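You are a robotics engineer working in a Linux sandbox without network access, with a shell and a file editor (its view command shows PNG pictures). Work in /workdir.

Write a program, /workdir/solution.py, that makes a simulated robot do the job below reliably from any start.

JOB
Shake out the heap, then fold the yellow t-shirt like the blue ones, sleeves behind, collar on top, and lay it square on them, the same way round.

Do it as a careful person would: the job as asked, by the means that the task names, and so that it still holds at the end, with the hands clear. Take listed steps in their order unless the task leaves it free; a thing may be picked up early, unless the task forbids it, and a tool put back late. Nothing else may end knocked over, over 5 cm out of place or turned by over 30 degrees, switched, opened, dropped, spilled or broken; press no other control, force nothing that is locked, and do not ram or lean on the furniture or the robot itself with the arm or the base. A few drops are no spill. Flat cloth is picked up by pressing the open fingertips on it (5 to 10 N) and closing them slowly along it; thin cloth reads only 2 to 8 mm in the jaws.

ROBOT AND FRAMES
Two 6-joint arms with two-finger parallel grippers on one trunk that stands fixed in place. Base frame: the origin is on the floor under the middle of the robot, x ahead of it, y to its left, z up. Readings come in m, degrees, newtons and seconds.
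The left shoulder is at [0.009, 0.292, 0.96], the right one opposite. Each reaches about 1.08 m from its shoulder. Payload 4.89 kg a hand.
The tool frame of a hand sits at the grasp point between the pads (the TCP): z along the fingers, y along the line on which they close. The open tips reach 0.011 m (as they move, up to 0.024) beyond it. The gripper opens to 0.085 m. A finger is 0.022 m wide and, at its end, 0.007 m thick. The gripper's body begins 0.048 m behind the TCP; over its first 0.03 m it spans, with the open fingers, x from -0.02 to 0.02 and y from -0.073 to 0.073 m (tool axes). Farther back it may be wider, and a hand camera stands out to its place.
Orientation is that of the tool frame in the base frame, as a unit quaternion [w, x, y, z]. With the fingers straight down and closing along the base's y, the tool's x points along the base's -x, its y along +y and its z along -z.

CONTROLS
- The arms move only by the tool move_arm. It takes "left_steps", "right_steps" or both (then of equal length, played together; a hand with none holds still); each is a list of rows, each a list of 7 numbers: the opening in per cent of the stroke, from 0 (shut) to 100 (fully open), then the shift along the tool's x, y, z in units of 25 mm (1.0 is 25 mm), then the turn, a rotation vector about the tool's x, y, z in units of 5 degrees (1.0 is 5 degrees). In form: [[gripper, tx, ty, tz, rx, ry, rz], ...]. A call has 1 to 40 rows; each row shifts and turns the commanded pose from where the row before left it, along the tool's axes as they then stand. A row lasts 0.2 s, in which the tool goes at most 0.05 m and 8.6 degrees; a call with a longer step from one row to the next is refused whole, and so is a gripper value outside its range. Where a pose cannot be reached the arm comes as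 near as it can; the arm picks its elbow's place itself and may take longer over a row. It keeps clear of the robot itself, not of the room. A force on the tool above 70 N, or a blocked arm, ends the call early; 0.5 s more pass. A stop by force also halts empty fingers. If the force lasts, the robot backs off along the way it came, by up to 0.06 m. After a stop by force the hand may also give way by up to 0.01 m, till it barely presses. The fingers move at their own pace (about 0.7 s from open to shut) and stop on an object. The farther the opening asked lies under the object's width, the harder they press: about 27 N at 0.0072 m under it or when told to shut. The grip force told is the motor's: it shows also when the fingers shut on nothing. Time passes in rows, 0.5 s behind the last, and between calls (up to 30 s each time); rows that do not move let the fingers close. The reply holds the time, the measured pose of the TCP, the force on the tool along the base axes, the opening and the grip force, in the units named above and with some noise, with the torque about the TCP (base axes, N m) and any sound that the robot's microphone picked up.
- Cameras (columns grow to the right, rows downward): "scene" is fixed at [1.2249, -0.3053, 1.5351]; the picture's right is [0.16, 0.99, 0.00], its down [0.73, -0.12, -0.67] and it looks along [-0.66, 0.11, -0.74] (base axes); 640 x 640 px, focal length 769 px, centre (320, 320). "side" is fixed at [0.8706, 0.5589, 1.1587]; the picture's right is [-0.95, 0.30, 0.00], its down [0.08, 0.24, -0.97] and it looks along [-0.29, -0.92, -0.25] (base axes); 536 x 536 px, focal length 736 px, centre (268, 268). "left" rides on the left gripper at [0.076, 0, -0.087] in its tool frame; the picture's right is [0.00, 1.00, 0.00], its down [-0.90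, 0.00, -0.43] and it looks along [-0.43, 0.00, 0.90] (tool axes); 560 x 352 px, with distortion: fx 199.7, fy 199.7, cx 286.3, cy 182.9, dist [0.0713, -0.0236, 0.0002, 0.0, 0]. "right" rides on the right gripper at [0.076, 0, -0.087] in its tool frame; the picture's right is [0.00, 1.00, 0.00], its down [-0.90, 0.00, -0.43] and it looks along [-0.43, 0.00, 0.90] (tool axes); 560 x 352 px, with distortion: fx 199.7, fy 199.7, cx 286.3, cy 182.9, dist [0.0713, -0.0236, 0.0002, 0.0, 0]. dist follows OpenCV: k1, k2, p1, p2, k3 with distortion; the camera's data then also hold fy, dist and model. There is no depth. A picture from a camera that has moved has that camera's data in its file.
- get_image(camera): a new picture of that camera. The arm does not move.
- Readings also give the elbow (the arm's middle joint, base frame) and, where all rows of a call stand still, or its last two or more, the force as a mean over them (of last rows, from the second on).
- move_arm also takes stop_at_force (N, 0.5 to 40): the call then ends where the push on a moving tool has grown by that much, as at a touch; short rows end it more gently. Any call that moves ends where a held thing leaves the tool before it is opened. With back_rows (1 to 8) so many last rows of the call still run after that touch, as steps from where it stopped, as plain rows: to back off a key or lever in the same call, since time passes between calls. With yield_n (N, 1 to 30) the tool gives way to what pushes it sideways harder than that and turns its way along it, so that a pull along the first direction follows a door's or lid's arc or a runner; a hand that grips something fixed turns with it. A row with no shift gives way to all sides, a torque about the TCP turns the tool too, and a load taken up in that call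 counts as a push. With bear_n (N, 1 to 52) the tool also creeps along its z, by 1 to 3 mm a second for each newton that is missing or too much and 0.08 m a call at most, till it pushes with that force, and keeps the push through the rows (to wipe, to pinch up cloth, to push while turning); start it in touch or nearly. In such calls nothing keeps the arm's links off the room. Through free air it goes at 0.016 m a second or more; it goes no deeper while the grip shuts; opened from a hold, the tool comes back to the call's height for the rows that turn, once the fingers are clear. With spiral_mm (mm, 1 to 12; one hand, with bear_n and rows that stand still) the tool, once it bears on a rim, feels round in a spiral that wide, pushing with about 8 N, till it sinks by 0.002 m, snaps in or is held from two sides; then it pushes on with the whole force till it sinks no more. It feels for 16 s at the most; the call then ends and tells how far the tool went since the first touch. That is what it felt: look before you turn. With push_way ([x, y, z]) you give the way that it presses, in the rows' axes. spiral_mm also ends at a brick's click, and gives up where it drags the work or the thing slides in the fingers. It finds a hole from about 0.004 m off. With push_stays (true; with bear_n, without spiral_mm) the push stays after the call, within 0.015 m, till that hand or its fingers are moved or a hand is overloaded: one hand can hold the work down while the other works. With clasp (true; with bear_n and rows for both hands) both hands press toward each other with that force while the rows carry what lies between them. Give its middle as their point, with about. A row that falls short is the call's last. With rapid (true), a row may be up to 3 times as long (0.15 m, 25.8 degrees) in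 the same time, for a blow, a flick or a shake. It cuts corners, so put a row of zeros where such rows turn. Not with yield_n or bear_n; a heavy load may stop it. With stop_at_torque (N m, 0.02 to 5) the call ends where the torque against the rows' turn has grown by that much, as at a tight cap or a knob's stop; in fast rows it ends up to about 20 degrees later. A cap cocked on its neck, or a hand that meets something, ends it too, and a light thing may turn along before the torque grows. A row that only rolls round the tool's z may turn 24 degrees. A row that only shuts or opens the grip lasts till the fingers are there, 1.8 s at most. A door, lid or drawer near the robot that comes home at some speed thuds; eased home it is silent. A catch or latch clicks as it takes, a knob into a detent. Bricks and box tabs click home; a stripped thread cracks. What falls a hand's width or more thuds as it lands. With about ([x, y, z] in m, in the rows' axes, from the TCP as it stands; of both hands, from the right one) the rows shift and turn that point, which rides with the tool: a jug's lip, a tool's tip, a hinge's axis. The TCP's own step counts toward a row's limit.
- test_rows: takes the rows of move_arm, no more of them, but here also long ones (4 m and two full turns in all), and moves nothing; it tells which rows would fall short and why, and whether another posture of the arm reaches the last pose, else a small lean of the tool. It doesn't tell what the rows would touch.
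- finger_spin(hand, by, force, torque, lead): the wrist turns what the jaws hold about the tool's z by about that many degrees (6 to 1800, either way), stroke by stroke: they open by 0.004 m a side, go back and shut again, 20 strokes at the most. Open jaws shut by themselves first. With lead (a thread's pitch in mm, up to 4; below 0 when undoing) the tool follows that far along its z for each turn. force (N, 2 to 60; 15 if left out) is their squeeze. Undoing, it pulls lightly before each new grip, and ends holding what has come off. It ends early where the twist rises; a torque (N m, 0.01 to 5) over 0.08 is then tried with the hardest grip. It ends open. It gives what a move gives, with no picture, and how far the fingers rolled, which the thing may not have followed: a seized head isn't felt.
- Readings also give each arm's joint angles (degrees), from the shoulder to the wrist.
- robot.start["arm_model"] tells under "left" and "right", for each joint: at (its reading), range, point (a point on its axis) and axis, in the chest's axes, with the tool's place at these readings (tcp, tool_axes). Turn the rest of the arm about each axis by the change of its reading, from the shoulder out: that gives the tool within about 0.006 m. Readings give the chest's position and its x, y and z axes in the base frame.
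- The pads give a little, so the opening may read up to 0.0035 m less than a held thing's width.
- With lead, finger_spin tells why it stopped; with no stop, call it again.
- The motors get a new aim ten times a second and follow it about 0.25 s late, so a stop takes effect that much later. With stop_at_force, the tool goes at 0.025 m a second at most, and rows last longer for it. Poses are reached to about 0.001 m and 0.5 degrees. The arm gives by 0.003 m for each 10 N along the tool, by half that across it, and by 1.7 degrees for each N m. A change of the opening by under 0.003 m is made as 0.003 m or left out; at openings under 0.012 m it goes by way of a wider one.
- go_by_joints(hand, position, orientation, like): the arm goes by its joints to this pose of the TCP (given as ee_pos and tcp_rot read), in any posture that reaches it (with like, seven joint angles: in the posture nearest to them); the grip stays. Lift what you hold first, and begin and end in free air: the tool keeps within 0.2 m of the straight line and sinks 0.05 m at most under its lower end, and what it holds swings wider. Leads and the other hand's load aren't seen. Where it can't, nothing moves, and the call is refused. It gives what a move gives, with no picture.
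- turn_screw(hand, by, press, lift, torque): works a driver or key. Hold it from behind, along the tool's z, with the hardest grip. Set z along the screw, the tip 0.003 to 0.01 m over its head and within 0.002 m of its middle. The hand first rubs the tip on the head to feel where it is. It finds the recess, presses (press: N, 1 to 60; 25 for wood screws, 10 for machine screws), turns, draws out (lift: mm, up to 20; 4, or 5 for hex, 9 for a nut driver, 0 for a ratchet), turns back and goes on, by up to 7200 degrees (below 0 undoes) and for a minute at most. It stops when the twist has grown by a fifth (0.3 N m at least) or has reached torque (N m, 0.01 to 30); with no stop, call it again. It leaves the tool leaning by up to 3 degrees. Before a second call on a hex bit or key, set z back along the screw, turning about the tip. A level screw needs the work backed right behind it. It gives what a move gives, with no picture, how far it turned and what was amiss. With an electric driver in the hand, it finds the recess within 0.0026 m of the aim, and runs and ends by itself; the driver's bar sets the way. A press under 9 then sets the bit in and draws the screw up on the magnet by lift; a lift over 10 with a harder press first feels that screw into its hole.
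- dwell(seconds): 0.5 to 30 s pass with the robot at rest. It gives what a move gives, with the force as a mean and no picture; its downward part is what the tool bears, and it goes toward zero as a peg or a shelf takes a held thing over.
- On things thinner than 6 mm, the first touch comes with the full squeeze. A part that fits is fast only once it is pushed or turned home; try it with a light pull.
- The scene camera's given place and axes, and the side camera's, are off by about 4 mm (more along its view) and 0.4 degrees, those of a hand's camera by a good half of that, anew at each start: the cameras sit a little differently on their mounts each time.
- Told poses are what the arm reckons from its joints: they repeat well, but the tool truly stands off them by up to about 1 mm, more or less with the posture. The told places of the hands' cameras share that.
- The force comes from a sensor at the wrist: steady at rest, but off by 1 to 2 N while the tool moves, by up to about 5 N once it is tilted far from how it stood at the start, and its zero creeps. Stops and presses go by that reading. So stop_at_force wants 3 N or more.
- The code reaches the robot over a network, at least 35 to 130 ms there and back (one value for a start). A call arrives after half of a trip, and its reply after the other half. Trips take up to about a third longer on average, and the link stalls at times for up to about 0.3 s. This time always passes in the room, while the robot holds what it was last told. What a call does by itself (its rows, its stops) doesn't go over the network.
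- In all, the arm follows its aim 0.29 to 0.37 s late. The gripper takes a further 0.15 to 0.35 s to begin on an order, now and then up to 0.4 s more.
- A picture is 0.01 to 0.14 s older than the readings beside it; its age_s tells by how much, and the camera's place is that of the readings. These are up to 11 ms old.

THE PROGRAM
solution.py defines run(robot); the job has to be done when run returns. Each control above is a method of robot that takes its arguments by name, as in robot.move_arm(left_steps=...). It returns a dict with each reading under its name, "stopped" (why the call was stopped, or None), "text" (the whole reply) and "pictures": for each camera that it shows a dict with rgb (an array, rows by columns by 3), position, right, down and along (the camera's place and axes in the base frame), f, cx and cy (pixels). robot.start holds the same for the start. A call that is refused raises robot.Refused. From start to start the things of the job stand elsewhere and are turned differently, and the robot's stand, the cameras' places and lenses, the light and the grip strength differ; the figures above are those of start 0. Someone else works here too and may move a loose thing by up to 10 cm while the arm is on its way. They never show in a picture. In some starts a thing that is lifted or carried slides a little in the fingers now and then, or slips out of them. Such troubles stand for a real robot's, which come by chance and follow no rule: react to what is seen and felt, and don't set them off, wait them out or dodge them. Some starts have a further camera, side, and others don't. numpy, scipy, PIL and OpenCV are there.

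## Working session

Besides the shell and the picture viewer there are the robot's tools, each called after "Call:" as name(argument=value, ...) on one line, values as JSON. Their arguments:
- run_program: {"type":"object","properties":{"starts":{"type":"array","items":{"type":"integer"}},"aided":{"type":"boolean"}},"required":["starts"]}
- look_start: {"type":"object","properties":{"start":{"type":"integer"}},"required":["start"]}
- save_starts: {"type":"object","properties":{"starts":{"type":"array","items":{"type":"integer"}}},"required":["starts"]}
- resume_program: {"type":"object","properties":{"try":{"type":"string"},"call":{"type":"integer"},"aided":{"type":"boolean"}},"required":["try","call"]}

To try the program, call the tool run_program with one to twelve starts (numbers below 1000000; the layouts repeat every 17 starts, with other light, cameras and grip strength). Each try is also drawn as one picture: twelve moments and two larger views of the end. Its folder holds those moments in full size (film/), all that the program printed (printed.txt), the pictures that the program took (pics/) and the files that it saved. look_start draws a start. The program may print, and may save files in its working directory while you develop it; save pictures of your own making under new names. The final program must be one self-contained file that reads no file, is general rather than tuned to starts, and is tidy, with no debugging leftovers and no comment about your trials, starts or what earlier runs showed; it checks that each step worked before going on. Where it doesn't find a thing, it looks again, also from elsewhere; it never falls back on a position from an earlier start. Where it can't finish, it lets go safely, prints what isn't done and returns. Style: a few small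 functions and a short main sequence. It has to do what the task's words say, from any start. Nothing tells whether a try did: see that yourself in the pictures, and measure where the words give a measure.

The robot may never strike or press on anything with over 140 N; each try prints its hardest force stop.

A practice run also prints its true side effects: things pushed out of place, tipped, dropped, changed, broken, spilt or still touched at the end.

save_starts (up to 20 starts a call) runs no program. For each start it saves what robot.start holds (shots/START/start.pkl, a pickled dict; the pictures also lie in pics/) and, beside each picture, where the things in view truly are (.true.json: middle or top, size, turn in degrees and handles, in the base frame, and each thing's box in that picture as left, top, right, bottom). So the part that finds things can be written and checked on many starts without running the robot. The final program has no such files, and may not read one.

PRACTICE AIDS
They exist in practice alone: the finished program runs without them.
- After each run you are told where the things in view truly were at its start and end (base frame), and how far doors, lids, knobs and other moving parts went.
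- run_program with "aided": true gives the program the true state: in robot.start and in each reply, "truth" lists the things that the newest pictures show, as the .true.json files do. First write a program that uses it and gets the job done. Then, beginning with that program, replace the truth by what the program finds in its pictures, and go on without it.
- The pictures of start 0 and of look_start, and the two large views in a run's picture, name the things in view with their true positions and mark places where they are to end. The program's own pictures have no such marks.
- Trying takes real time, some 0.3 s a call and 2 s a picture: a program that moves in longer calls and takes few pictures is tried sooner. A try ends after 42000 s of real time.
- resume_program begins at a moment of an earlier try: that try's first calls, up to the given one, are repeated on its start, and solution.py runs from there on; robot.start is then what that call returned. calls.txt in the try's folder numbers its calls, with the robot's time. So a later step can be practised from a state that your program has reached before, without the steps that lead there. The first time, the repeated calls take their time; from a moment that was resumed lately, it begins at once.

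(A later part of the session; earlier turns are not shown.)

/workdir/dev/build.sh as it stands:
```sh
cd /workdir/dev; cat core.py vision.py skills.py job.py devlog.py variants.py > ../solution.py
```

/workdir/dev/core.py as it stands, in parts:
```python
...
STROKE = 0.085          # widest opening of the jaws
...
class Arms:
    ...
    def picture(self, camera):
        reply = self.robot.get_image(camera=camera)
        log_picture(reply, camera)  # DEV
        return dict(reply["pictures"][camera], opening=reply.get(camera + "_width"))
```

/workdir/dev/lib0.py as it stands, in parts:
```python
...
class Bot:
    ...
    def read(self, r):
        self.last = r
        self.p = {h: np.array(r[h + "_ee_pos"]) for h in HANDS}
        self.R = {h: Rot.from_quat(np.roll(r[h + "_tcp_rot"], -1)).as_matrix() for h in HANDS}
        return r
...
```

Call:
run_program(starts=[0,7,5,12,16,9,4,10], aided=true)

```text
start 0: the program crashed; ended at 3 s after 3 calls; force stops 0; side effects: none; picture: runs/012_start0/film.png
truly, at the start (base frame, m): small yellow t-shirt middle [0.868, -0.247, 0.772], its own corners (two of the hem, then the upper outer ends) [[0.79, -0.262, 0.741], [0.86, -0.244, 0.741], [0.93, -0.338, 0.741], [0.803, -0.178, 0.741]], the middle of its top edge [0.954, -0.258, 0.745], 21% lying open; folded blue t-shirt middle [0.585, -0.151, 0.771], turned -91.0 degrees; folded blue t-shirt middle [0.584, -0.16, 0.75], turned -93.0 degrees
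truly, at the end (base frame, m): small yellow t-shirt middle [0.868, -0.247, 0.772], its own corners (two of the hem, then the upper outer ends) [[0.79, -0.262, 0.741], [0.86, -0.244, 0.741], [0.93, -0.338, 0.741], [0.803, -0.178, 0.741]], the middle of its top edge [0.954, -0.258, 0.745], 21% lying open
Traceback (most recent call last):
  File "solution.py", line 793, in run
    flat, pile = spread(arms)
                 ~~~~~~^^^^^^
  File "solution.py", line 677, in spread
    pile, place = survey(arms)
                  ~~~~~~^^^^^^
  File "solution.py", line 569, in survey
    shirt = footprint(pictures, 0.02) or footprint(look(arms, (0.55, 0.6), left=above((0.55, 0.6), 0.58)), 0.02)
            ~~~~~~~~~^^^^^^^^^^^^^^^^
  File "solution.py", line 314, in footprint
    shirts, prints, seens = zip(*(shirt_in(picture, height) for picture in pictures))
                            ~~~^^^^^^^^^^^^^^^^^^^^^^^^^^^^^^^^^^^^^^^^^^^^^^^^^^^^^^
  File "solution.py", line 314, in <genexpr>
    shirts, prints, seens = zip(*(shirt_in(picture, height) for picture in pictures))
                                  ~~~~~~~~^^^^^^^^^^^^^^^^^
  File "solution.py", line 301, in shirt_in
    rgb, seen = from_above(picture, height)
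                ~~~~~~~~~~^^^^^^^^^^^^^^^^^
  File "solution.py", line 276, in from_above
    finger = picture.get("opening", STROKE) / 0.27
             ~~~~~~~~~~~~~~~~~~~~~~~~~~~~~~~^~~~~~
TypeError: unsupported operand type(s) for /: 'NoneType' and 'float'

start 7: the program crashed; ended at 3 s after 3 calls; force stops 0; side effects: none; picture: runs/012_start7/film.png
truly, at the start (base frame, m): small yellow t-shirt middle [0.693, -0.268, 0.772], its own corners (two of the hem, then the upper outer ends) [[0.613, -0.267, 0.741], [0.686, -0.264, 0.741], [0.735, -0.37, 0.741], [0.643, -0.187, 0.741]], the middle of its top edge [0.775, -0.297, 0.745], 20% lying open; folded blue t-shirt middle [0.383, -0.181, 0.771], turned -112.0 degrees; folded blue t-shirt middle [0.377, -0.184, 0.75], turned -114.0 degrees
truly, at the end (base frame, m): small yellow t-shirt middle [0.693, -0.268, 0.772], its own corners (two of the hem, then the upper outer ends) [[0.613, -0.267, 0.741], [0.686, -0.264, 0.741], [0.735, -0.37, 0.741], [0.643, -0.187, 0.741]], the middle of its top edge [0.775, -0.297, 0.745], 20% lying open
Traceback (most recent call last):
  File "solution.py", line 793, in run
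    flat, pile = spread(arms)
                 ~~~~~~^^^^^^
  File "solution.py", line 677, in spread
    pile, place = survey(arms)
                  ~~~~~~^^^^^^
  File "solution.py", line 569, in survey
    shirt = footprint(pictures, 0.02) or footprint(look(arms, (0.55, 0.6), left=above((0.55, 0.6), 0.58)), 0.02)
            ~~~~~~~~~^^^^^^^^^^^^^^^^
  File "solution.py", line 314, in footprint
    shirts, prints, seens = zip(*(shirt_in(picture, height) for picture in pictures))
                            ~~~^^^^^^^^^^^^^^^^^^^^^^^^^^^^^^^^^^^^^^^^^^^^^^^^^^^^^^
  File "solution.py", line 314, in <genexpr>
    shirts, prints, seens = zip(*(shirt_in(picture, height) for picture in pictures))
                                  ~~~~~~~~^^^^^^^^^^^^^^^^^
  File "solution.py", line 301, in shirt_in
    rgb, seen = from_above(picture, height)
                ~~~~~~~~~~^^^^^^^^^^^^^^^^^
  File "solution.py", line 276, in from_above
    finger = picture.get("opening", STROKE) / 0.27
             ~~~~~~~~~~~~~~~~~~~~~~~~~~~~~~~^~~~~~
TypeError: unsupported operand type(s) for /: 'NoneType' and 'float'

start 5: the program crashed; ended at 2 s after 3 calls; force stops 0; side effects: none; picture: runs/012_start5/film.png
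truly, at the start (base frame, m): small yellow t-shirt middle [0.799, 0.076, 0.772], its own corners (two of the hem, then the upper outer ends) [[0.725, 0.048, 0.741], [0.792, 0.077, 0.741], [0.875, -0.004, 0.741], [0.724, 0.133, 0.741]], the middle of its top edge [0.886, 0.079, 0.745], 21% lying open; folded blue t-shirt middle [0.503, 0.166, 0.771], turned -59.0 degrees; folded blue t-shirt middle [0.505, 0.155, 0.75], turned -61.0 degrees
truly, at the end (base frame, m): small yellow t-shirt middle [0.799, 0.076, 0.772], its own corners (two of the hem, then the upper outer ends) [[0.725, 0.048, 0.741], [0.792, 0.077, 0.741], [0.875, -0.004, 0.741], [0.724, 0.133, 0.741]], the middle of its top edge [0.886, 0.079, 0.745], 21% lying open
Traceback (most recent call last):
  File "solution.py", line 793, in run
    flat, pile = spread(arms)
                 ~~~~~~^^^^^^
  File "solution.py", line 677, in spread
    pile, place = survey(arms)
                  ~~~~~~^^^^^^
  File "solution.py", line 569, in survey
    shirt = footprint(pictures, 0.02) or footprint(look(arms, (0.55, 0.6), left=above((0.55, 0.6), 0.58)), 0.02)
            ~~~~~~~~~^^^^^^^^^^^^^^^^
  File "solution.py", line 314, in footprint
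    shirts, prints, seens = zip(*(shirt_in(picture, height) for picture in pictures))
                            ~~~^^^^^^^^^^^^^^^^^^^^^^^^^^^^^^^^^^^^^^^^^^^^^^^^^^^^^^
  File "solution.py", line 314, in <genexpr>
    shirts, prints, seens = zip(*(shirt_in(picture, height) for picture in pictures))
                                  ~~~~~~~~^^^^^^^^^^^^^^^^^
  File "solution.py", line 301, in shirt_in
    rgb, seen = from_above(picture, height)
                ~~~~~~~~~~^^^^^^^^^^^^^^^^^
  File "solution.py", line 276, in from_above
    finger = picture.get("opening", STROKE) / 0.27
             ~~~~~~~~~~~~~~~~~~~~~~~~~~~~~~~^~~~~~
TypeError: unsupported operand type(s) for /: 'NoneType' and 'float'

start 12: the program crashed; ended at 2 s after 3 calls; force stops 0; side effects: none; picture: runs/012_start12/film.png
truly, at the start (base frame, m): small yellow t-shirt middle [0.717, 0.096, 0.772], its own corners (two of the hem, then the upper outer ends) [[0.643, 0.066, 0.741], [0.709, 0.097, 0.741], [0.795, 0.018, 0.741], [0.64, 0.151, 0.741]], the middle of its top edge [0.804, 0.101, 0.745], 20% lying open; folded blue t-shirt middle [0.518, 0.242, 0.771], turned -70.0 degrees; folded blue t-shirt middle [0.521, 0.236, 0.75], turned -73.0 degrees
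truly, at the end (base frame, m): small yellow t-shirt middle [0.717, 0.096, 0.772], its own corners (two of the hem, then the upper outer ends) [[0.643, 0.066, 0.741], [0.709, 0.097, 0.741], [0.795, 0.018, 0.741], [0.64, 0.151, 0.741]], the middle of its top edge [0.804, 0.101, 0.745], 20% lying open
Traceback (most recent call last):
  File "solution.py", line 793, in run
    flat, pile = spread(arms)
                 ~~~~~~^^^^^^
  File "solution.py", line 677, in spread
    pile, place = survey(arms)
                  ~~~~~~^^^^^^
  File "solution.py", line 569, in survey
    shirt = footprint(pictures, 0.02) or footprint(look(arms, (0.55, 0.6), left=above((0.55, 0.6), 0.58)), 0.02)
            ~~~~~~~~~^^^^^^^^^^^^^^^^
  File "solution.py", line 314, in footprint
    shirts, prints, seens = zip(*(shirt_in(picture, height) for picture in pictures))
                            ~~~^^^^^^^^^^^^^^^^^^^^^^^^^^^^^^^^^^^^^^^^^^^^^^^^^^^^^^
  File "solution.py", line 314, in <genexpr>
    shirts, prints, seens = zip(*(shirt_in(picture, height) for picture in pictures))
                                  ~~~~~~~~^^^^^^^^^^^^^^^^^
  File "solution.py", line 301, in shirt_in
    rgb, seen = from_above(picture, height)
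                ~~~~~~~~~~^^^^^^^^^^^^^^^^^
  File "solution.py", line 276, in from_above
    finger = picture.get("opening", STROKE) / 0.27
             ~~~~~~~~~~~~~~~~~~~~~~~~~~~~~~~^~~~~~
TypeError: unsupported operand type(s) for /: 'NoneType' and 'float'

start 16: the program crashed; ended at 2 s after 3 calls; force stops 0; side effects: none; picture: runs/012_start16/film.png
truly, at the start (base frame, m): small yellow t-shirt middle [0.824, 0.18, 0.772], its own corners (two of the hem, then the upper outer ends) [[0.748, 0.157, 0.741], [0.816, 0.182, 0.741], [0.894, 0.095, 0.741], [0.753, 0.242, 0.741]], the middle of its top edge [0.911, 0.176, 0.745], 21% lying open; folded blue t-shirt middle [0.56, 0.264, 0.771], turned -68.0 degrees; folded blue t-shirt middle [0.562, 0.257, 0.75], turned -71.0 degrees
truly, at the end (base frame, m): small yellow t-shirt middle [0.824, 0.18, 0.772], its own corners (two of the hem, then the upper outer ends) [[0.748, 0.157, 0.741], [0.816, 0.182, 0.741], [0.894, 0.095, 0.741], [0.753, 0.242, 0.741]], the middle of its top edge [0.911, 0.176, 0.745], 21% lying open
Traceback (most recent call last):
  File "solution.py", line 793, in run
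    flat, pile = spread(arms)
                 ~~~~~~^^^^^^
  File "solution.py", line 677, in spread
    pile, place = survey(arms)
                  ~~~~~~^^^^^^
  File "solution.py", line 569, in survey
    shirt = footprint(pictures, 0.02) or footprint(look(arms, (0.55, 0.6), left=above((0.55, 0.6), 0.58)), 0.02)
            ~~~~~~~~~^^^^^^^^^^^^^^^^
  File "solution.py", line 314, in footprint
    shirts, prints, seens = zip(*(shirt_in(picture, height) for picture in pictures))
                            ~~~^^^^^^^^^^^^^^^^^^^^^^^^^^^^^^^^^^^^^^^^^^^^^^^^^^^^^^
  File "solution.py", line 314, in <genexpr>
    shirts, prints, seens = zip(*(shirt_in(picture, height) for picture in pictures))
                                  ~~~~~~~~^^^^^^^^^^^^^^^^^
  File "solution.py", line 301, in shirt_in
    rgb, seen = from_above(picture, height)
                ~~~~~~~~~~^^^^^^^^^^^^^^^^^
  File "solution.py", line 276, in from_above
    finger = picture.get("opening", STROKE) / 0.27
             ~~~~~~~~~~~~~~~~~~~~~~~~~~~~~~~^~~~~~
TypeError: unsupported operand type(s) for /: 'NoneType' and 'float'

start 9: the program crashed; ended at 3 s after 3 calls; force stops 0; side effects: none; picture: runs/012_start9/film.png
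truly, at the start (base frame, m): small yellow t-shirt middle [0.676, -0.035, 0.772], its own corners (two of the hem, then the upper outer ends) [[0.6, -0.057, 0.741], [0.668, -0.033, 0.741], [0.746, -0.121, 0.741], [0.605, 0.028, 0.741]], the middle of its top edge [0.763, -0.039, 0.745], 21% lying open; folded blue t-shirt middle [0.381, 0.062, 0.771], turned -66.0 degrees; folded blue t-shirt middle [0.383, 0.053, 0.75], turned -69.0 degrees
truly, at the end (base frame, m): small yellow t-shirt middle [0.676, -0.035, 0.772], its own corners (two of the hem, then the upper outer ends) [[0.6, -0.057, 0.741], [0.668, -0.033, 0.741], [0.746, -0.121, 0.741], [0.605, 0.028, 0.741]], the middle of its top edge [0.763, -0.039, 0.745], 21% lying open
Traceback (most recent call last):
  File "solution.py", line 793, in run
    flat, pile = spread(arms)
                 ~~~~~~^^^^^^
  File "solution.py", line 677, in spread
    pile, place = survey(arms)
                  ~~~~~~^^^^^^
  File "solution.py", line 569, in survey
    shirt = footprint(pictures, 0.02) or footprint(look(arms, (0.55, 0.6), left=above((0.55, 0.6), 0.58)), 0.02)
            ~~~~~~~~~^^^^^^^^^^^^^^^^
  File "solution.py", line 314, in footprint
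    shirts, prints, seens = zip(*(shirt_in(picture, height) for picture in pictures))
                            ~~~^^^^^^^^^^^^^^^^^^^^^^^^^^^^^^^^^^^^^^^^^^^^^^^^^^^^^^
  File "solution.py", line 314, in <genexpr>
    shirts, prints, seens = zip(*(shirt_in(picture, height) for picture in pictures))
                                  ~~~~~~~~^^^^^^^^^^^^^^^^^
  File "solution.py", line 301, in shirt_in
    rgb, seen = from_above(picture, height)
                ~~~~~~~~~~^^^^^^^^^^^^^^^^^
  File "solution.py", line 276, in from_above
    finger = picture.get("opening", STROKE) / 0.27
             ~~~~~~~~~~~~~~~~~~~~~~~~~~~~~~~^~~~~~
TypeError: unsupported operand type(s) for /: 'NoneType' and 'float'

start 4: the program crashed; ended at 2 s after 3 calls; force stops 0; side effects: none; picture: runs/012_start4/film.png
truly, at the start (base frame, m): small yellow t-shirt middle [0.762, -0.004, 0.772], its own corners (two of the hem, then the upper outer ends) [[0.683, 0.005, 0.741], [0.756, 0.0, 0.741], [0.793, -0.11, 0.741], [0.721, 0.081, 0.741]], the middle of its top edge [0.84, -0.042, 0.745], 20% lying open; folded blue t-shirt middle [0.469, -0.022, 0.771], turned -80.0 degrees; folded blue t-shirt middle [0.471, -0.024, 0.75], turned -83.0 degrees
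truly, at the end (base frame, m): small yellow t-shirt middle [0.762, -0.004, 0.772], its own corners (two of the hem, then the upper outer ends) [[0.683, 0.005, 0.741], [0.756, 0.0, 0.741], [0.793, -0.11, 0.741], [0.721, 0.081, 0.741]], the middle of its top edge [0.84, -0.042, 0.745], 20% lying open
Traceback (most recent call last):
  File "solution.py", line 793, in run
    flat, pile = spread(arms)
                 ~~~~~~^^^^^^
  File "solution.py", line 677, in spread
    pile, place = survey(arms)
                  ~~~~~~^^^^^^
  File "solution.py", line 569, in survey
    shirt = footprint(pictures, 0.02) or footprint(look(arms, (0.55, 0.6), left=above((0.55, 0.6), 0.58)), 0.02)
            ~~~~~~~~~^^^^^^^^^^^^^^^^
  File "solution.py", line 314, in footprint
    shirts, prints, seens = zip(*(shirt_in(picture, height) for picture in pictures))
                            ~~~^^^^^^^^^^^^^^^^^^^^^^^^^^^^^^^^^^^^^^^^^^^^^^^^^^^^^^
  File "solution.py", line 314, in <genexpr>
    shirts, prints, seens = zip(*(shirt_in(picture, height) for picture in pictures))
                                  ~~~~~~~~^^^^^^^^^^^^^^^^^
  File "solution.py", line 301, in shirt_in
    rgb, seen = from_above(picture, height)
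                ~~~~~~~~~~^^^^^^^^^^^^^^^^^
  File "solution.py", line 276, in from_above
    finger = picture.get("opening", STROKE) / 0.27
             ~~~~~~~~~~~~~~~~~~~~~~~~~~~~~~~^~~~~~
TypeError: unsupported operand type(s) for /: 'NoneType' and 'float'

start 10: the program crashed; ended at 3 s after 3 calls; force stops 0; side effects: none; picture: runs/012_start10/film.png
truly, at the start (base frame, m): small yellow t-shirt middle [0.816, -0.246, 0.772], its own corners (two of the hem, then the upper outer ends) [[0.737, -0.238, 0.741], [0.81, -0.242, 0.741], [0.849, -0.352, 0.741], [0.774, -0.162, 0.741]], the middle of its top edge [0.896, -0.282, 0.745], 21% lying open; folded blue t-shirt middle [0.478, -0.235, 0.771], turned -99.0 degrees; folded blue t-shirt middle [0.475, -0.249, 0.75], turned -101.0 degrees
truly, at the end (base frame, m): small yellow t-shirt middle [0.816, -0.246, 0.772], its own corners (two of the hem, then the upper outer ends) [[0.737, -0.238, 0.741], [0.81, -0.242, 0.741], [0.849, -0.352, 0.741], [0.774, -0.162, 0.741]], the middle of its top edge [0.896, -0.282, 0.745], 21% lying open
Traceback (most recent call last):
  File "solution.py", line 793, in run
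    flat, pile = spread(arms)
                 ~~~~~~^^^^^^
  File "solution.py", line 677, in spread
    pile, place = survey(arms)
                  ~~~~~~^^^^^^
  File "solution.py", line 569, in survey
    shirt = footprint(pictures, 0.02) or footprint(look(arms, (0.55, 0.6), left=above((0.55, 0.6), 0.58)), 0.02)
            ~~~~~~~~~^^^^^^^^^^^^^^^^
  File "solution.py", line 314, in footprint
    shirts, prints, seens = zip(*(shirt_in(picture, height) for picture in pictures))
                            ~~~^^^^^^^^^^^^^^^^^^^^^^^^^^^^^^^^^^^^^^^^^^^^^^^^^^^^^^
  File "solution.py", line 314, in <genexpr>
    shirts, prints, seens = zip(*(shirt_in(picture, height) for picture in pictures))
                                  ~~~~~~~~^^^^^^^^^^^^^^^^^
  File "solution.py", line 301, in shirt_in
    rgb, seen = from_above(picture, height)
                ~~~~~~~~~~^^^^^^^^^^^^^^^^^
  File "solution.py", line 276, in from_above
    finger = picture.get("opening", STROKE) / 0.27
             ~~~~~~~~~~~~~~~~~~~~~~~~~~~~~~~^~~~~~
TypeError: unsupported operand type(s) for /: 'NoneType' and 'float'
```

```bash
cd /workdir; python - <<'E'
import re
s=open('dev/core.py').read()
s=s.replace('opening=reply.get(camera + "_width"))','opening=self.reply.get(camera + "_width", STROKE))')
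open('dev/core.py','w').write(s)
E
sh dev/build.sh; grep -n "get_image" -A8 dev/mock2.py | head -40
```

```text
51:    def get_image(s,camera):
52-        if camera not in('left','right'): return dict(s.r,pictures={camera:s.start['pictures'][camera]})
53-        p=np.array(s.r[camera+'_ee_pos']); R=Rot.from_quat(np.roll(s.r[camera+'_tcp_rot'],-1)).as_matrix()
54-        pic=dict(s.start['pictures'][camera],position=p+R@[.076,0,-.087],right=R@[0,1,0],down=R@[-.9023,0,-.4311],along=R@[-.4311,0,.9023])
55-        im=np.full((352,560,3),(130,150,155),np.uint8)
56-        from util import project
57-        def draw(poly,z,col):
58-            pts=np.vstack([np.linspace(a,b,20) for a,b in zip(poly,np.roll(poly,-1,0))])
59-            u,v=project(pic,np.c_[pts,np.full(len(pts),z)])
```

Call:
run_program(starts=[0,7,5,12,16,9,4,10], aided=true)

```text
start 0: the program ran to its end; ended at 190 s after 101 calls; force stops 0; side effects: none; picture: runs/013_start0/film.png
truly, at the start (base frame, m): small yellow t-shirt middle [0.868, -0.247, 0.772], its own corners (two of the hem, then the upper outer ends) [[0.79, -0.262, 0.741], [0.86, -0.244, 0.741], [0.93, -0.338, 0.741], [0.803, -0.178, 0.741]], the middle of its top edge [0.954, -0.258, 0.745], 21% lying open; folded blue t-shirt middle [0.585, -0.151, 0.771], turned -91.0 degrees; folded blue t-shirt middle [0.584, -0.16, 0.75], turned -93.0 degrees
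truly, at the end (base frame, m): small yellow t-shirt middle [0.564, -0.156, 0.794], its own corners (two of the hem, then the upper outer ends) [[0.682, -0.15, 0.797], [0.686, -0.209, 0.796], [0.543, -0.165, 0.786], [0.563, -0.079, 0.792]], the middle of its top edge [0.652, -0.156, 0.799], 29% lying open; folded blue t-shirt middle [0.585, -0.151, 0.771], turned -91.0 degrees; folded blue t-shirt middle [0.584, -0.16, 0.75], turned -93.0 degrees
off [-0.002 -0.005] size 0.23000001502037049 0.20199998807907105 fill 0.925871711781463

start 7: the program ran to its end; ended at 186 s after 103 calls; force stops 0; side effects: none; picture: runs/013_start7/film.png
truly, at the start (base frame, m): small yellow t-shirt middle [0.693, -0.268, 0.772], its own corners (two of the hem, then the upper outer ends) [[0.613, -0.267, 0.741], [0.686, -0.264, 0.741], [0.735, -0.37, 0.741], [0.643, -0.187, 0.741]], the middle of its top edge [0.775, -0.297, 0.745], 20% lying open; folded blue t-shirt middle [0.383, -0.181, 0.771], turned -112.0 degrees; folded blue t-shirt middle [0.377, -0.184, 0.75], turned -114.0 degrees
truly, at the end (base frame, m): small yellow t-shirt middle [0.366, -0.18, 0.793], its own corners (two of the hem, then the upper outer ends) [[0.494, -0.221, 0.796], [0.465, -0.261, 0.794], [0.361, -0.174, 0.787], [0.339, -0.112, 0.791]], the middle of its top edge [0.445, -0.211, 0.796], 32% lying open; folded blue t-shirt middle [0.383, -0.181, 0.771], turned -112.0 degrees; folded blue t-shirt middle [0.377, -0.184, 0.75], turned -114.0 degrees; green napkin middle [0.685, 0.714, 0.761], its own corners [[0.648, 0.725, 0.741], [0.584, 0.653, 0.741], [0.756, 0.564, 0.741], [0.759, 0.808, 0.741]], 33% lying open
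off [ 0.003 -0.004] size 0.23318912140043696 0.21499137227743342 fill 0.890898642005246

start 5: the program ran to its end; ended at 154 s after 82 calls; force stops 0; side effects: child tee is still touched; picture: runs/013_start5/film.png
truly, at the start (base frame, m): small yellow t-shirt middle [0.799, 0.076, 0.772], its own corners (two of the hem, then the upper outer ends) [[0.725, 0.048, 0.741], [0.792, 0.077, 0.741], [0.875, -0.004, 0.741], [0.724, 0.133, 0.741]], the middle of its top edge [0.886, 0.079, 0.745], 21% lying open; folded blue t-shirt middle [0.503, 0.166, 0.771], turned -59.0 degrees; folded blue t-shirt middle [0.505, 0.155, 0.75], turned -61.0 degrees
truly, at the end (base frame, m): small yellow t-shirt middle [0.661, 0.504, 0.756], its own corners (two of the hem, then the upper outer ends) [[0.77, 0.523, 0.764], [0.773, 0.488, 0.76], [0.632, 0.49, 0.752], [0.588, 0.536, 0.766]], the middle of its top edge [0.721, 0.51, 0.765], 26% lying open; folded blue t-shirt middle [0.505, 0.155, 0.75], turned -61.0 degrees; folded blue t-shirt middle [0.494, 0.159, 0.771], turned -67.0 degrees; green napkin middle [0.735, 0.964, 0.761], its own corners [[0.699, 0.975, 0.741], [0.634, 0.903, 0.741], [0.806, 0.814, 0.741], [0.809, 1.058, 0.741]], 33% lying open
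trouble an arm fell short of its goal

start 12: the program ran to its end; ended at 93 s after 50 calls; force stops 0; side effects: child tee is still touched; picture: runs/013_start12/film.png
truly, at the start (base frame, m): small yellow t-shirt middle [0.717, 0.096, 0.772], its own corners (two of the hem, then the upper outer ends) [[0.643, 0.066, 0.741], [0.709, 0.097, 0.741], [0.795, 0.018, 0.741], [0.64, 0.151, 0.741]], the middle of its top edge [0.804, 0.101, 0.745], 20% lying open; folded blue t-shirt middle [0.518, 0.242, 0.771], turned -70.0 degrees; folded blue t-shirt middle [0.521, 0.236, 0.75], turned -73.0 degrees
truly, at the end (base frame, m): small yellow t-shirt middle [0.519, 0.538, 0.864], its own corners (two of the hem, then the upper outer ends) [[0.685, 0.716, 0.977], [0.572, 0.52, 0.764], [0.437, 0.379, 0.89], [0.517, 0.685, 0.741]], the middle of its top edge [0.421, 0.469, 0.752], 30% lying open; folded blue t-shirt middle [0.518, 0.242, 0.771], turned -70.0 degrees; folded blue t-shirt middle [0.521, 0.236, 0.75], turned -73.0 degrees; green napkin middle [0.735, 1.064, 0.761], its own corners [[0.699, 1.075, 0.741], [0.634, 1.003, 0.741], [0.806, 0.914, 0.741], [0.809, 1.158, 0.741]], 33% lying open
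trouble an arm fell short of its goal

start 16: the program ran to its end; ended at 143 s after 75 calls; force stops 0; side effects: none; picture: runs/013_start16/film.png
truly, at the start (base frame, m): small yellow t-shirt middle [0.824, 0.18, 0.772], its own corners (two of the hem, then the upper outer ends) [[0.748, 0.157, 0.741], [0.816, 0.182, 0.741], [0.894, 0.095, 0.741], [0.753, 0.242, 0.741]], the middle of its top edge [0.911, 0.176, 0.745], 21% lying open; folded blue t-shirt middle [0.56, 0.264, 0.771], turned -68.0 degrees; folded blue t-shirt middle [0.562, 0.257, 0.75], turned -71.0 degrees
truly, at the end (base frame, m): small yellow t-shirt middle [0.49, 0.554, 0.748], its own corners (two of the hem, then the upper outer ends) [[0.688, 0.582, 0.758], [0.699, 0.541, 0.753], [0.412, 0.582, 0.747], [0.415, 0.537, 0.756]], the middle of its top edge [0.29, 0.549, 0.742], 54% lying open
trouble the cloth lies out of reach

start 9: the program ran to its end; ended at 170 s after 89 calls; force stops 0; side effects: child tee is still touched; picture: runs/013_start9/film.png
truly, at the start (base frame, m): small yellow t-shirt middle [0.676, -0.035, 0.772], its own corners (two of the hem, then the upper outer ends) [[0.6, -0.057, 0.741], [0.668, -0.033, 0.741], [0.746, -0.121, 0.741], [0.605, 0.028, 0.741]], the middle of its top edge [0.763, -0.039, 0.745], 21% lying open; folded blue t-shirt middle [0.381, 0.062, 0.771], turned -66.0 degrees; folded blue t-shirt middle [0.383, 0.053, 0.75], turned -69.0 degrees
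truly, at the end (base frame, m): small yellow t-shirt middle [0.572, 0.413, 0.774], its own corners (two of the hem, then the upper outer ends) [[0.762, 0.428, 0.757], [0.76, 0.41, 0.757], [0.511, 0.397, 0.773], [0.548, 0.414, 0.76]], the middle of its top edge [0.461, 0.406, 0.889], 37% lying open; folded blue t-shirt middle [0.381, 0.062, 0.771], turned -66.0 degrees; folded blue t-shirt middle [0.383, 0.053, 0.75], turned -69.0 degrees
trouble the cloth slipped out of the fingers

start 4: the program ran to its end; ended at 191 s after 103 calls; force stops 0; side effects: none; picture: runs/013_start4/film.png
truly, at the start (base frame, m): small yellow t-shirt middle [0.762, -0.004, 0.772], its own corners (two of the hem, then the upper outer ends) [[0.683, 0.005, 0.741], [0.756, 0.0, 0.741], [0.793, -0.11, 0.741], [0.721, 0.081, 0.741]], the middle of its top edge [0.84, -0.042, 0.745], 20% lying open; folded blue t-shirt middle [0.469, -0.022, 0.771], turned -80.0 degrees; folded blue t-shirt middle [0.471, -0.024, 0.75], turned -83.0 degrees
truly, at the end (base frame, m): small yellow t-shirt middle [0.45, -0.02, 0.794], its own corners (two of the hem, then the upper outer ends) [[0.568, 0.034, 0.796], [0.558, -0.001, 0.798], [0.429, -0.027, 0.8], [0.424, 0.008, 0.794]], the middle of its top edge [0.538, -0.002, 0.798], 28% lying open; folded blue t-shirt middle [0.469, -0.022, 0.771], turned -80.0 degrees; folded blue t-shirt middle [0.471, -0.024, 0.75], turned -83.0 degrees
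off [0.001 0.005] size 0.22457440478896606 0.18987290574950302 fill 0.9649021126119929

start 10: the program ran to its end; ended at 238 s after 129 calls; force stops 0; side effects: none; picture: runs/013_start10/film.png
truly, at the start (base frame, m): small yellow t-shirt middle [0.816, -0.246, 0.772], its own corners (two of the hem, then the upper outer ends) [[0.737, -0.238, 0.741], [0.81, -0.242, 0.741], [0.849, -0.352, 0.741], [0.774, -0.162, 0.741]], the middle of its top edge [0.896, -0.282, 0.745], 21% lying open; folded blue t-shirt middle [0.478, -0.235, 0.771], turned -99.0 degrees; folded blue t-shirt middle [0.475, -0.249, 0.75], turned -101.0 degrees
truly, at the end (base frame, m): small yellow t-shirt middle [0.455, -0.233, 0.794], its own corners (two of the hem, then the upper outer ends) [[0.595, -0.235, 0.797], [0.571, -0.287, 0.792], [0.466, -0.26, 0.786], [0.454, -0.176, 0.794]], the middle of its top edge [0.547, -0.228, 0.8], 29% lying open; folded blue t-shirt middle [0.478, -0.235, 0.771], turned -99.0 degrees; folded blue t-shirt middle [0.475, -0.249, 0.75], turned -101.0 degrees
off [ 0.002 -0.001] size 0.22831185620973704 0.19878619290521365 fill 0.906462007201808
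```

```bash
cd /workdir; for s in 0 7 4 10; do echo "=== $s"; grep -v "^\[" runs/013_start$s/log.txt | grep -v "   pic\|truth" | cut -c1-260; done
```

```text
=== 0
layout 0 {}
pile [ 0.579 -0.155] [1. 0.] 0.21599998664855957 0.18000000309944153 shirt [ 0.87  -0.259] wall 0.993000020980835
lane 0.2
corners ({'at': array([ 0.784, -0.161]), 'inward': array([ 0.627, -0.779]), 'likeness': np.float64(0.9840485132586634)}, {'at': array([ 0.932, -0.358]), 'inward': array([-0.108,  0.994]), 'likeness': np.float64(0.9450581082595308)})
   changed 0.0 seen 0.9786096256684492
   changed 0.0 seen 0.9844625573102395
   infeasible {'left': array([ 0.807, -0.189,  0.745]), 'right': array([ 0.929, -0.33 ,  0.743])}
   infeasible {'left': array([ 0.807, -0.189,  0.745]), 'right': array([ 0.929, -0.33 ,  0.743])}
   changed 1.9999999999999998e-05 seen 0.9606940509915014
   changed 0.0 seen 0.9688715953307393
hem end 0.755
flat [[np.float64(0.1593881459567406), np.float64(0.1648232150719059)], [np.float64(0.1605564866193565), np.float64(0.1656547409316005)], [np.float64(0.20916099192722334), np.float64(0.2030247081118632)]] 0.4393628856058737 1.0
sleeve 0.21181511096928898
   changed 0.0 seen 0.9629498941425547
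   changed 0.0 seen 0.9539823008849557
sleeve 0.20022507208307194
   changed 0.0 seen 0.963276836158192
   changed 0.0 seen 0.9564138908575478
band {'middle': array([0.573, 0.2  ]), 'along': array([0.997, 0.079]), 'length': np.float64(0.4348373901022611), 'width': np.float64(0.17895609837773419)} [[np.float64(0.077), np.float64(0.086), np.float64(0.093), np.float64(0.102), np.float64(0.101)], [np.flo
   changed 0.0 seen 0.9759547383309759
   changed 0.0 seen 0.9794690265486725
top limit 0.72 0.03866236497433134
hem ahead 0.2711968862038225
packet {'middle': array([0.686, 0.214]), 'along': array([0.983, 0.184]), 'length': np.float64(0.21474640131649103), 'width': np.float64(0.19255437086949972)}
   changed 1.6e-05 seen 0.9766866831508301
   changed 0.0 seen 0.9731922398589066
pile now (array([ 0.011, -0.006]), np.float64(0.0), 0.2079999406337738, 0.1959999759197235)
=== 7
layout 7 {}
pile [ 0.384 -0.182] [ 0.926 -0.378] 0.213783766746521 0.18118267846107483 shirt [ 0.692 -0.273] wall 0.87
lane 0.2
corners ({'at': array([ 0.631, -0.17 ]), 'inward': array([ 0.466, -0.885]), 'likeness': np.float64(0.5046358657351147)}, {'at': array([ 0.735, -0.388]), 'inward': array([0.088, 0.996]), 'likeness': np.float64(0.9878556447649346)})
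   changed 0.0 seen 0.9835585011470813
   changed 4.8e-05 seen 0.9861252545824847
   changed 0.0 seen 0.9601129544652311
   changed 0.0 seen 0.96004243281471
hem end 0.755
flat [[np.float64(0.16861477606683825), np.float64(0.15942574246291966)], [np.float64(0.16680343367674788), np.float64(0.1592417164814803)], [np.float64(0.22107468940765126), np.float64(0.21092878072977606)]] 0.43345910581296104 1.0
sleeve 0.2188640270583056
   changed 0.0 seen 0.9588798298475718
   changed 0.0 seen 0.9521785334750266
sleeve 0.2151164684295726
   changed 0.0 seen 0.9515729939908095
   changed 0.0 seen 0.9493446687920651
band {'middle': array([0.578, 0.203]), 'along': array([0.996, 0.085]), 'length': np.float64(0.43574280841591057), 'width': np.float64(0.19904606546878129)} [[np.float64(0.068), np.float64(0.08), np.float64(0.099), np.float64(0.109), np.float64(0.109)], [np.flo
   changed 0.0 seen 0.9677647892313143
   changed 1.6e-05 seen 0.977015558698727
top limit 0.72 0.040040054706351635
hem ahead 0.28261960795507185
packet {'middle': array([0.679, 0.213]), 'along': array([0.996, 0.091]), 'length': np.float64(0.2188029836681834), 'width': np.float64(0.20763944548732316)}
   changed 0.0007559999999999999 seen 0.97945448104853
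   changed 0.000116 seen 0.9837110481586402
pile now (array([ 0.003, -0.003]), np.float64(-0.45281982421876066), 0.20581253957748413, 0.19696235251426697)
=== 4
layout 4 {}
pile [ 0.464 -0.021] [0.987 0.161] 0.21455788207054138 0.18066367101669312 shirt [ 0.759 -0.009] wall 0.87
lane 0.3318953613311293
corners ({'at': array([0.711, 0.102]), 'inward': array([ 0.376, -0.927]), 'likeness': np.float64(0.9101828575192213)}, {'at': array([ 0.788, -0.126]), 'inward': array([0.208, 0.978]), 'likeness': np.float64(0.980941188766115)})
   changed 5.9999999999999995e-05 seen 0.9836797143950019
   changed 4e-06 seen 0.9858706720977597
   changed 0.0 seen 0.9541284403669725
   changed 0.0 seen 0.963855421686747
hem end 0.755
flat [[np.float64(0.16206864414113953), np.float64(0.1643626553784083)], [np.float64(0.160063613575476), np.float64(0.16659046850124262)], [np.float64(0.20847893204989953), np.float64(0.21569157007800668)]] 0.43439527529899313 1.0
sleeve 0.21285049225593292
   changed 0.0 seen 0.946031746031746
   changed 0.0 seen 0.9459554927587425
sleeve 0.21537416212178603
   changed 0.0 seen 0.9569209039548022
   changed 0.0 seen 0.945859872611465
band {'middle': array([0.563, 0.326]), 'along': array([0.999, 0.047]), 'length': np.float64(0.43350405269337267), 'width': np.float64(0.1836620486937439)} [[np.float64(0.078), np.float64(0.088), np.float64(0.092), np.float64(0.099), np.float64(0.095)], [np.flo
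   changed 0.0 seen 0.9660417403608065
   changed 0.0 seen 0.9773451327433629
top limit 0.72 0.048982430213112216
hem ahead 0.26367878117549687
packet {'middle': array([0.672, 0.329]), 'along': array([0.997, 0.075]), 'length': np.float64(0.20868296631347616), 'width': np.float64(0.1859934427922079)}
   changed 2.8e-05 seen 0.9735262972114367
   changed 0.0 seen 0.9671261930010604
pile now (array([ 0.007, -0.006]), np.float64(-0.1517009735107404), 0.20616280627250672, 0.19355560433864594)
=== 10
layout 10 {}
pile [ 0.473 -0.235] [ 0.989 -0.147] 0.21106229317188263 0.17806478929519653 shirt [ 0.818 -0.258] wall 0.9390000605583191
lane 0.2
corners ({'at': array([ 0.76 , -0.143]), 'inward': array([ 0.401, -0.916]), 'likeness': np.float64(0.9605316937979098)}, {'at': array([ 0.845, -0.365]), 'inward': array([0.222, 0.975]), 'likeness': np.float64(0.9798345499022523)})
   changed 0.0 seen 1.0
   changed 9.999999999999999e-05 seen 0.9840865690642903
   changed 0.0 seen 0.952633439377872
   changed 0.0 seen 0.9646142958244869
hem end 0.755
flat [[np.float64(0.15906208573183112), np.float64(0.1634877760127432)], [np.float64(0.16086523966258992), np.float64(0.16168462141025733)], [np.float64(0.21937542292470624), np.float64(0.16643680967590763)]] 0.436245700211737 1.0
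   changed 8e-06 seen 0.9615112994350282
   changed 0.0 seen 0.9583480409459937
hem end 0.755
flat [[np.float64(0.16451166222282987), np.float64(0.15778686955391796)], [np.float64(0.1656067276755251), np.float64(0.15469201722692677)], [np.float64(0.21338190384946842), np.float64(0.1648292459117092)]] 0.43426967638911373 1.0
   changed 0.0 seen 0.9628581535196321
   changed 0.0 seen 0.9613338063142959
hem end 0.755
flat [[np.float64(0.16448245013641383), np.float64(0.1599911543374088)], [np.float64(0.16296353115703346), np.float64(0.1575107260898861)], [np.float64(0.20825883682160987), np.float64(0.17782383846361943)]] 0.43386505461347225 1.0
sleeve 0.20384908433667803
   changed 0.0 seen 0.9618778679844687
   changed 0.0 seen 0.9526166902404526
sleeve 0.1782722769124584
   changed 0.0 seen 0.9565984474241355
   changed 0.0 seen 0.9529702970297029
band {'middle': array([0.577, 0.192]), 'along': array([0.999, 0.038]), 'length': np.float64(0.4346779800680121), 'width': np.float64(0.18044158968073493)} [[np.float64(0.087), np.float64(0.09), np.float64(0.092), np.float64(0.096), np.float64(0.097)], [np.floa
   changed 0.0 seen 0.9784070796460177
   changed 3.9999999999999996e-05 seen 0.9731638418079096
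top limit 0.72 0.036360683016953055
hem ahead 0.27409836165580675
packet {'middle': array([0.669, 0.195]), 'along': array([1.   , 0.026]), 'length': np.float64(0.2150653011737763), 'width': np.float64(0.1874810725082105)}
   changed 0.00015999999999999999 seen 0.9752650176678446
   changed 3.9999999999999996e-05 seen 0.9784756527875794
pile now (array([ 0.004, -0.001]), np.float64(-4.283248901367193), 0.20100338351726532, 0.19575184178352356)
```

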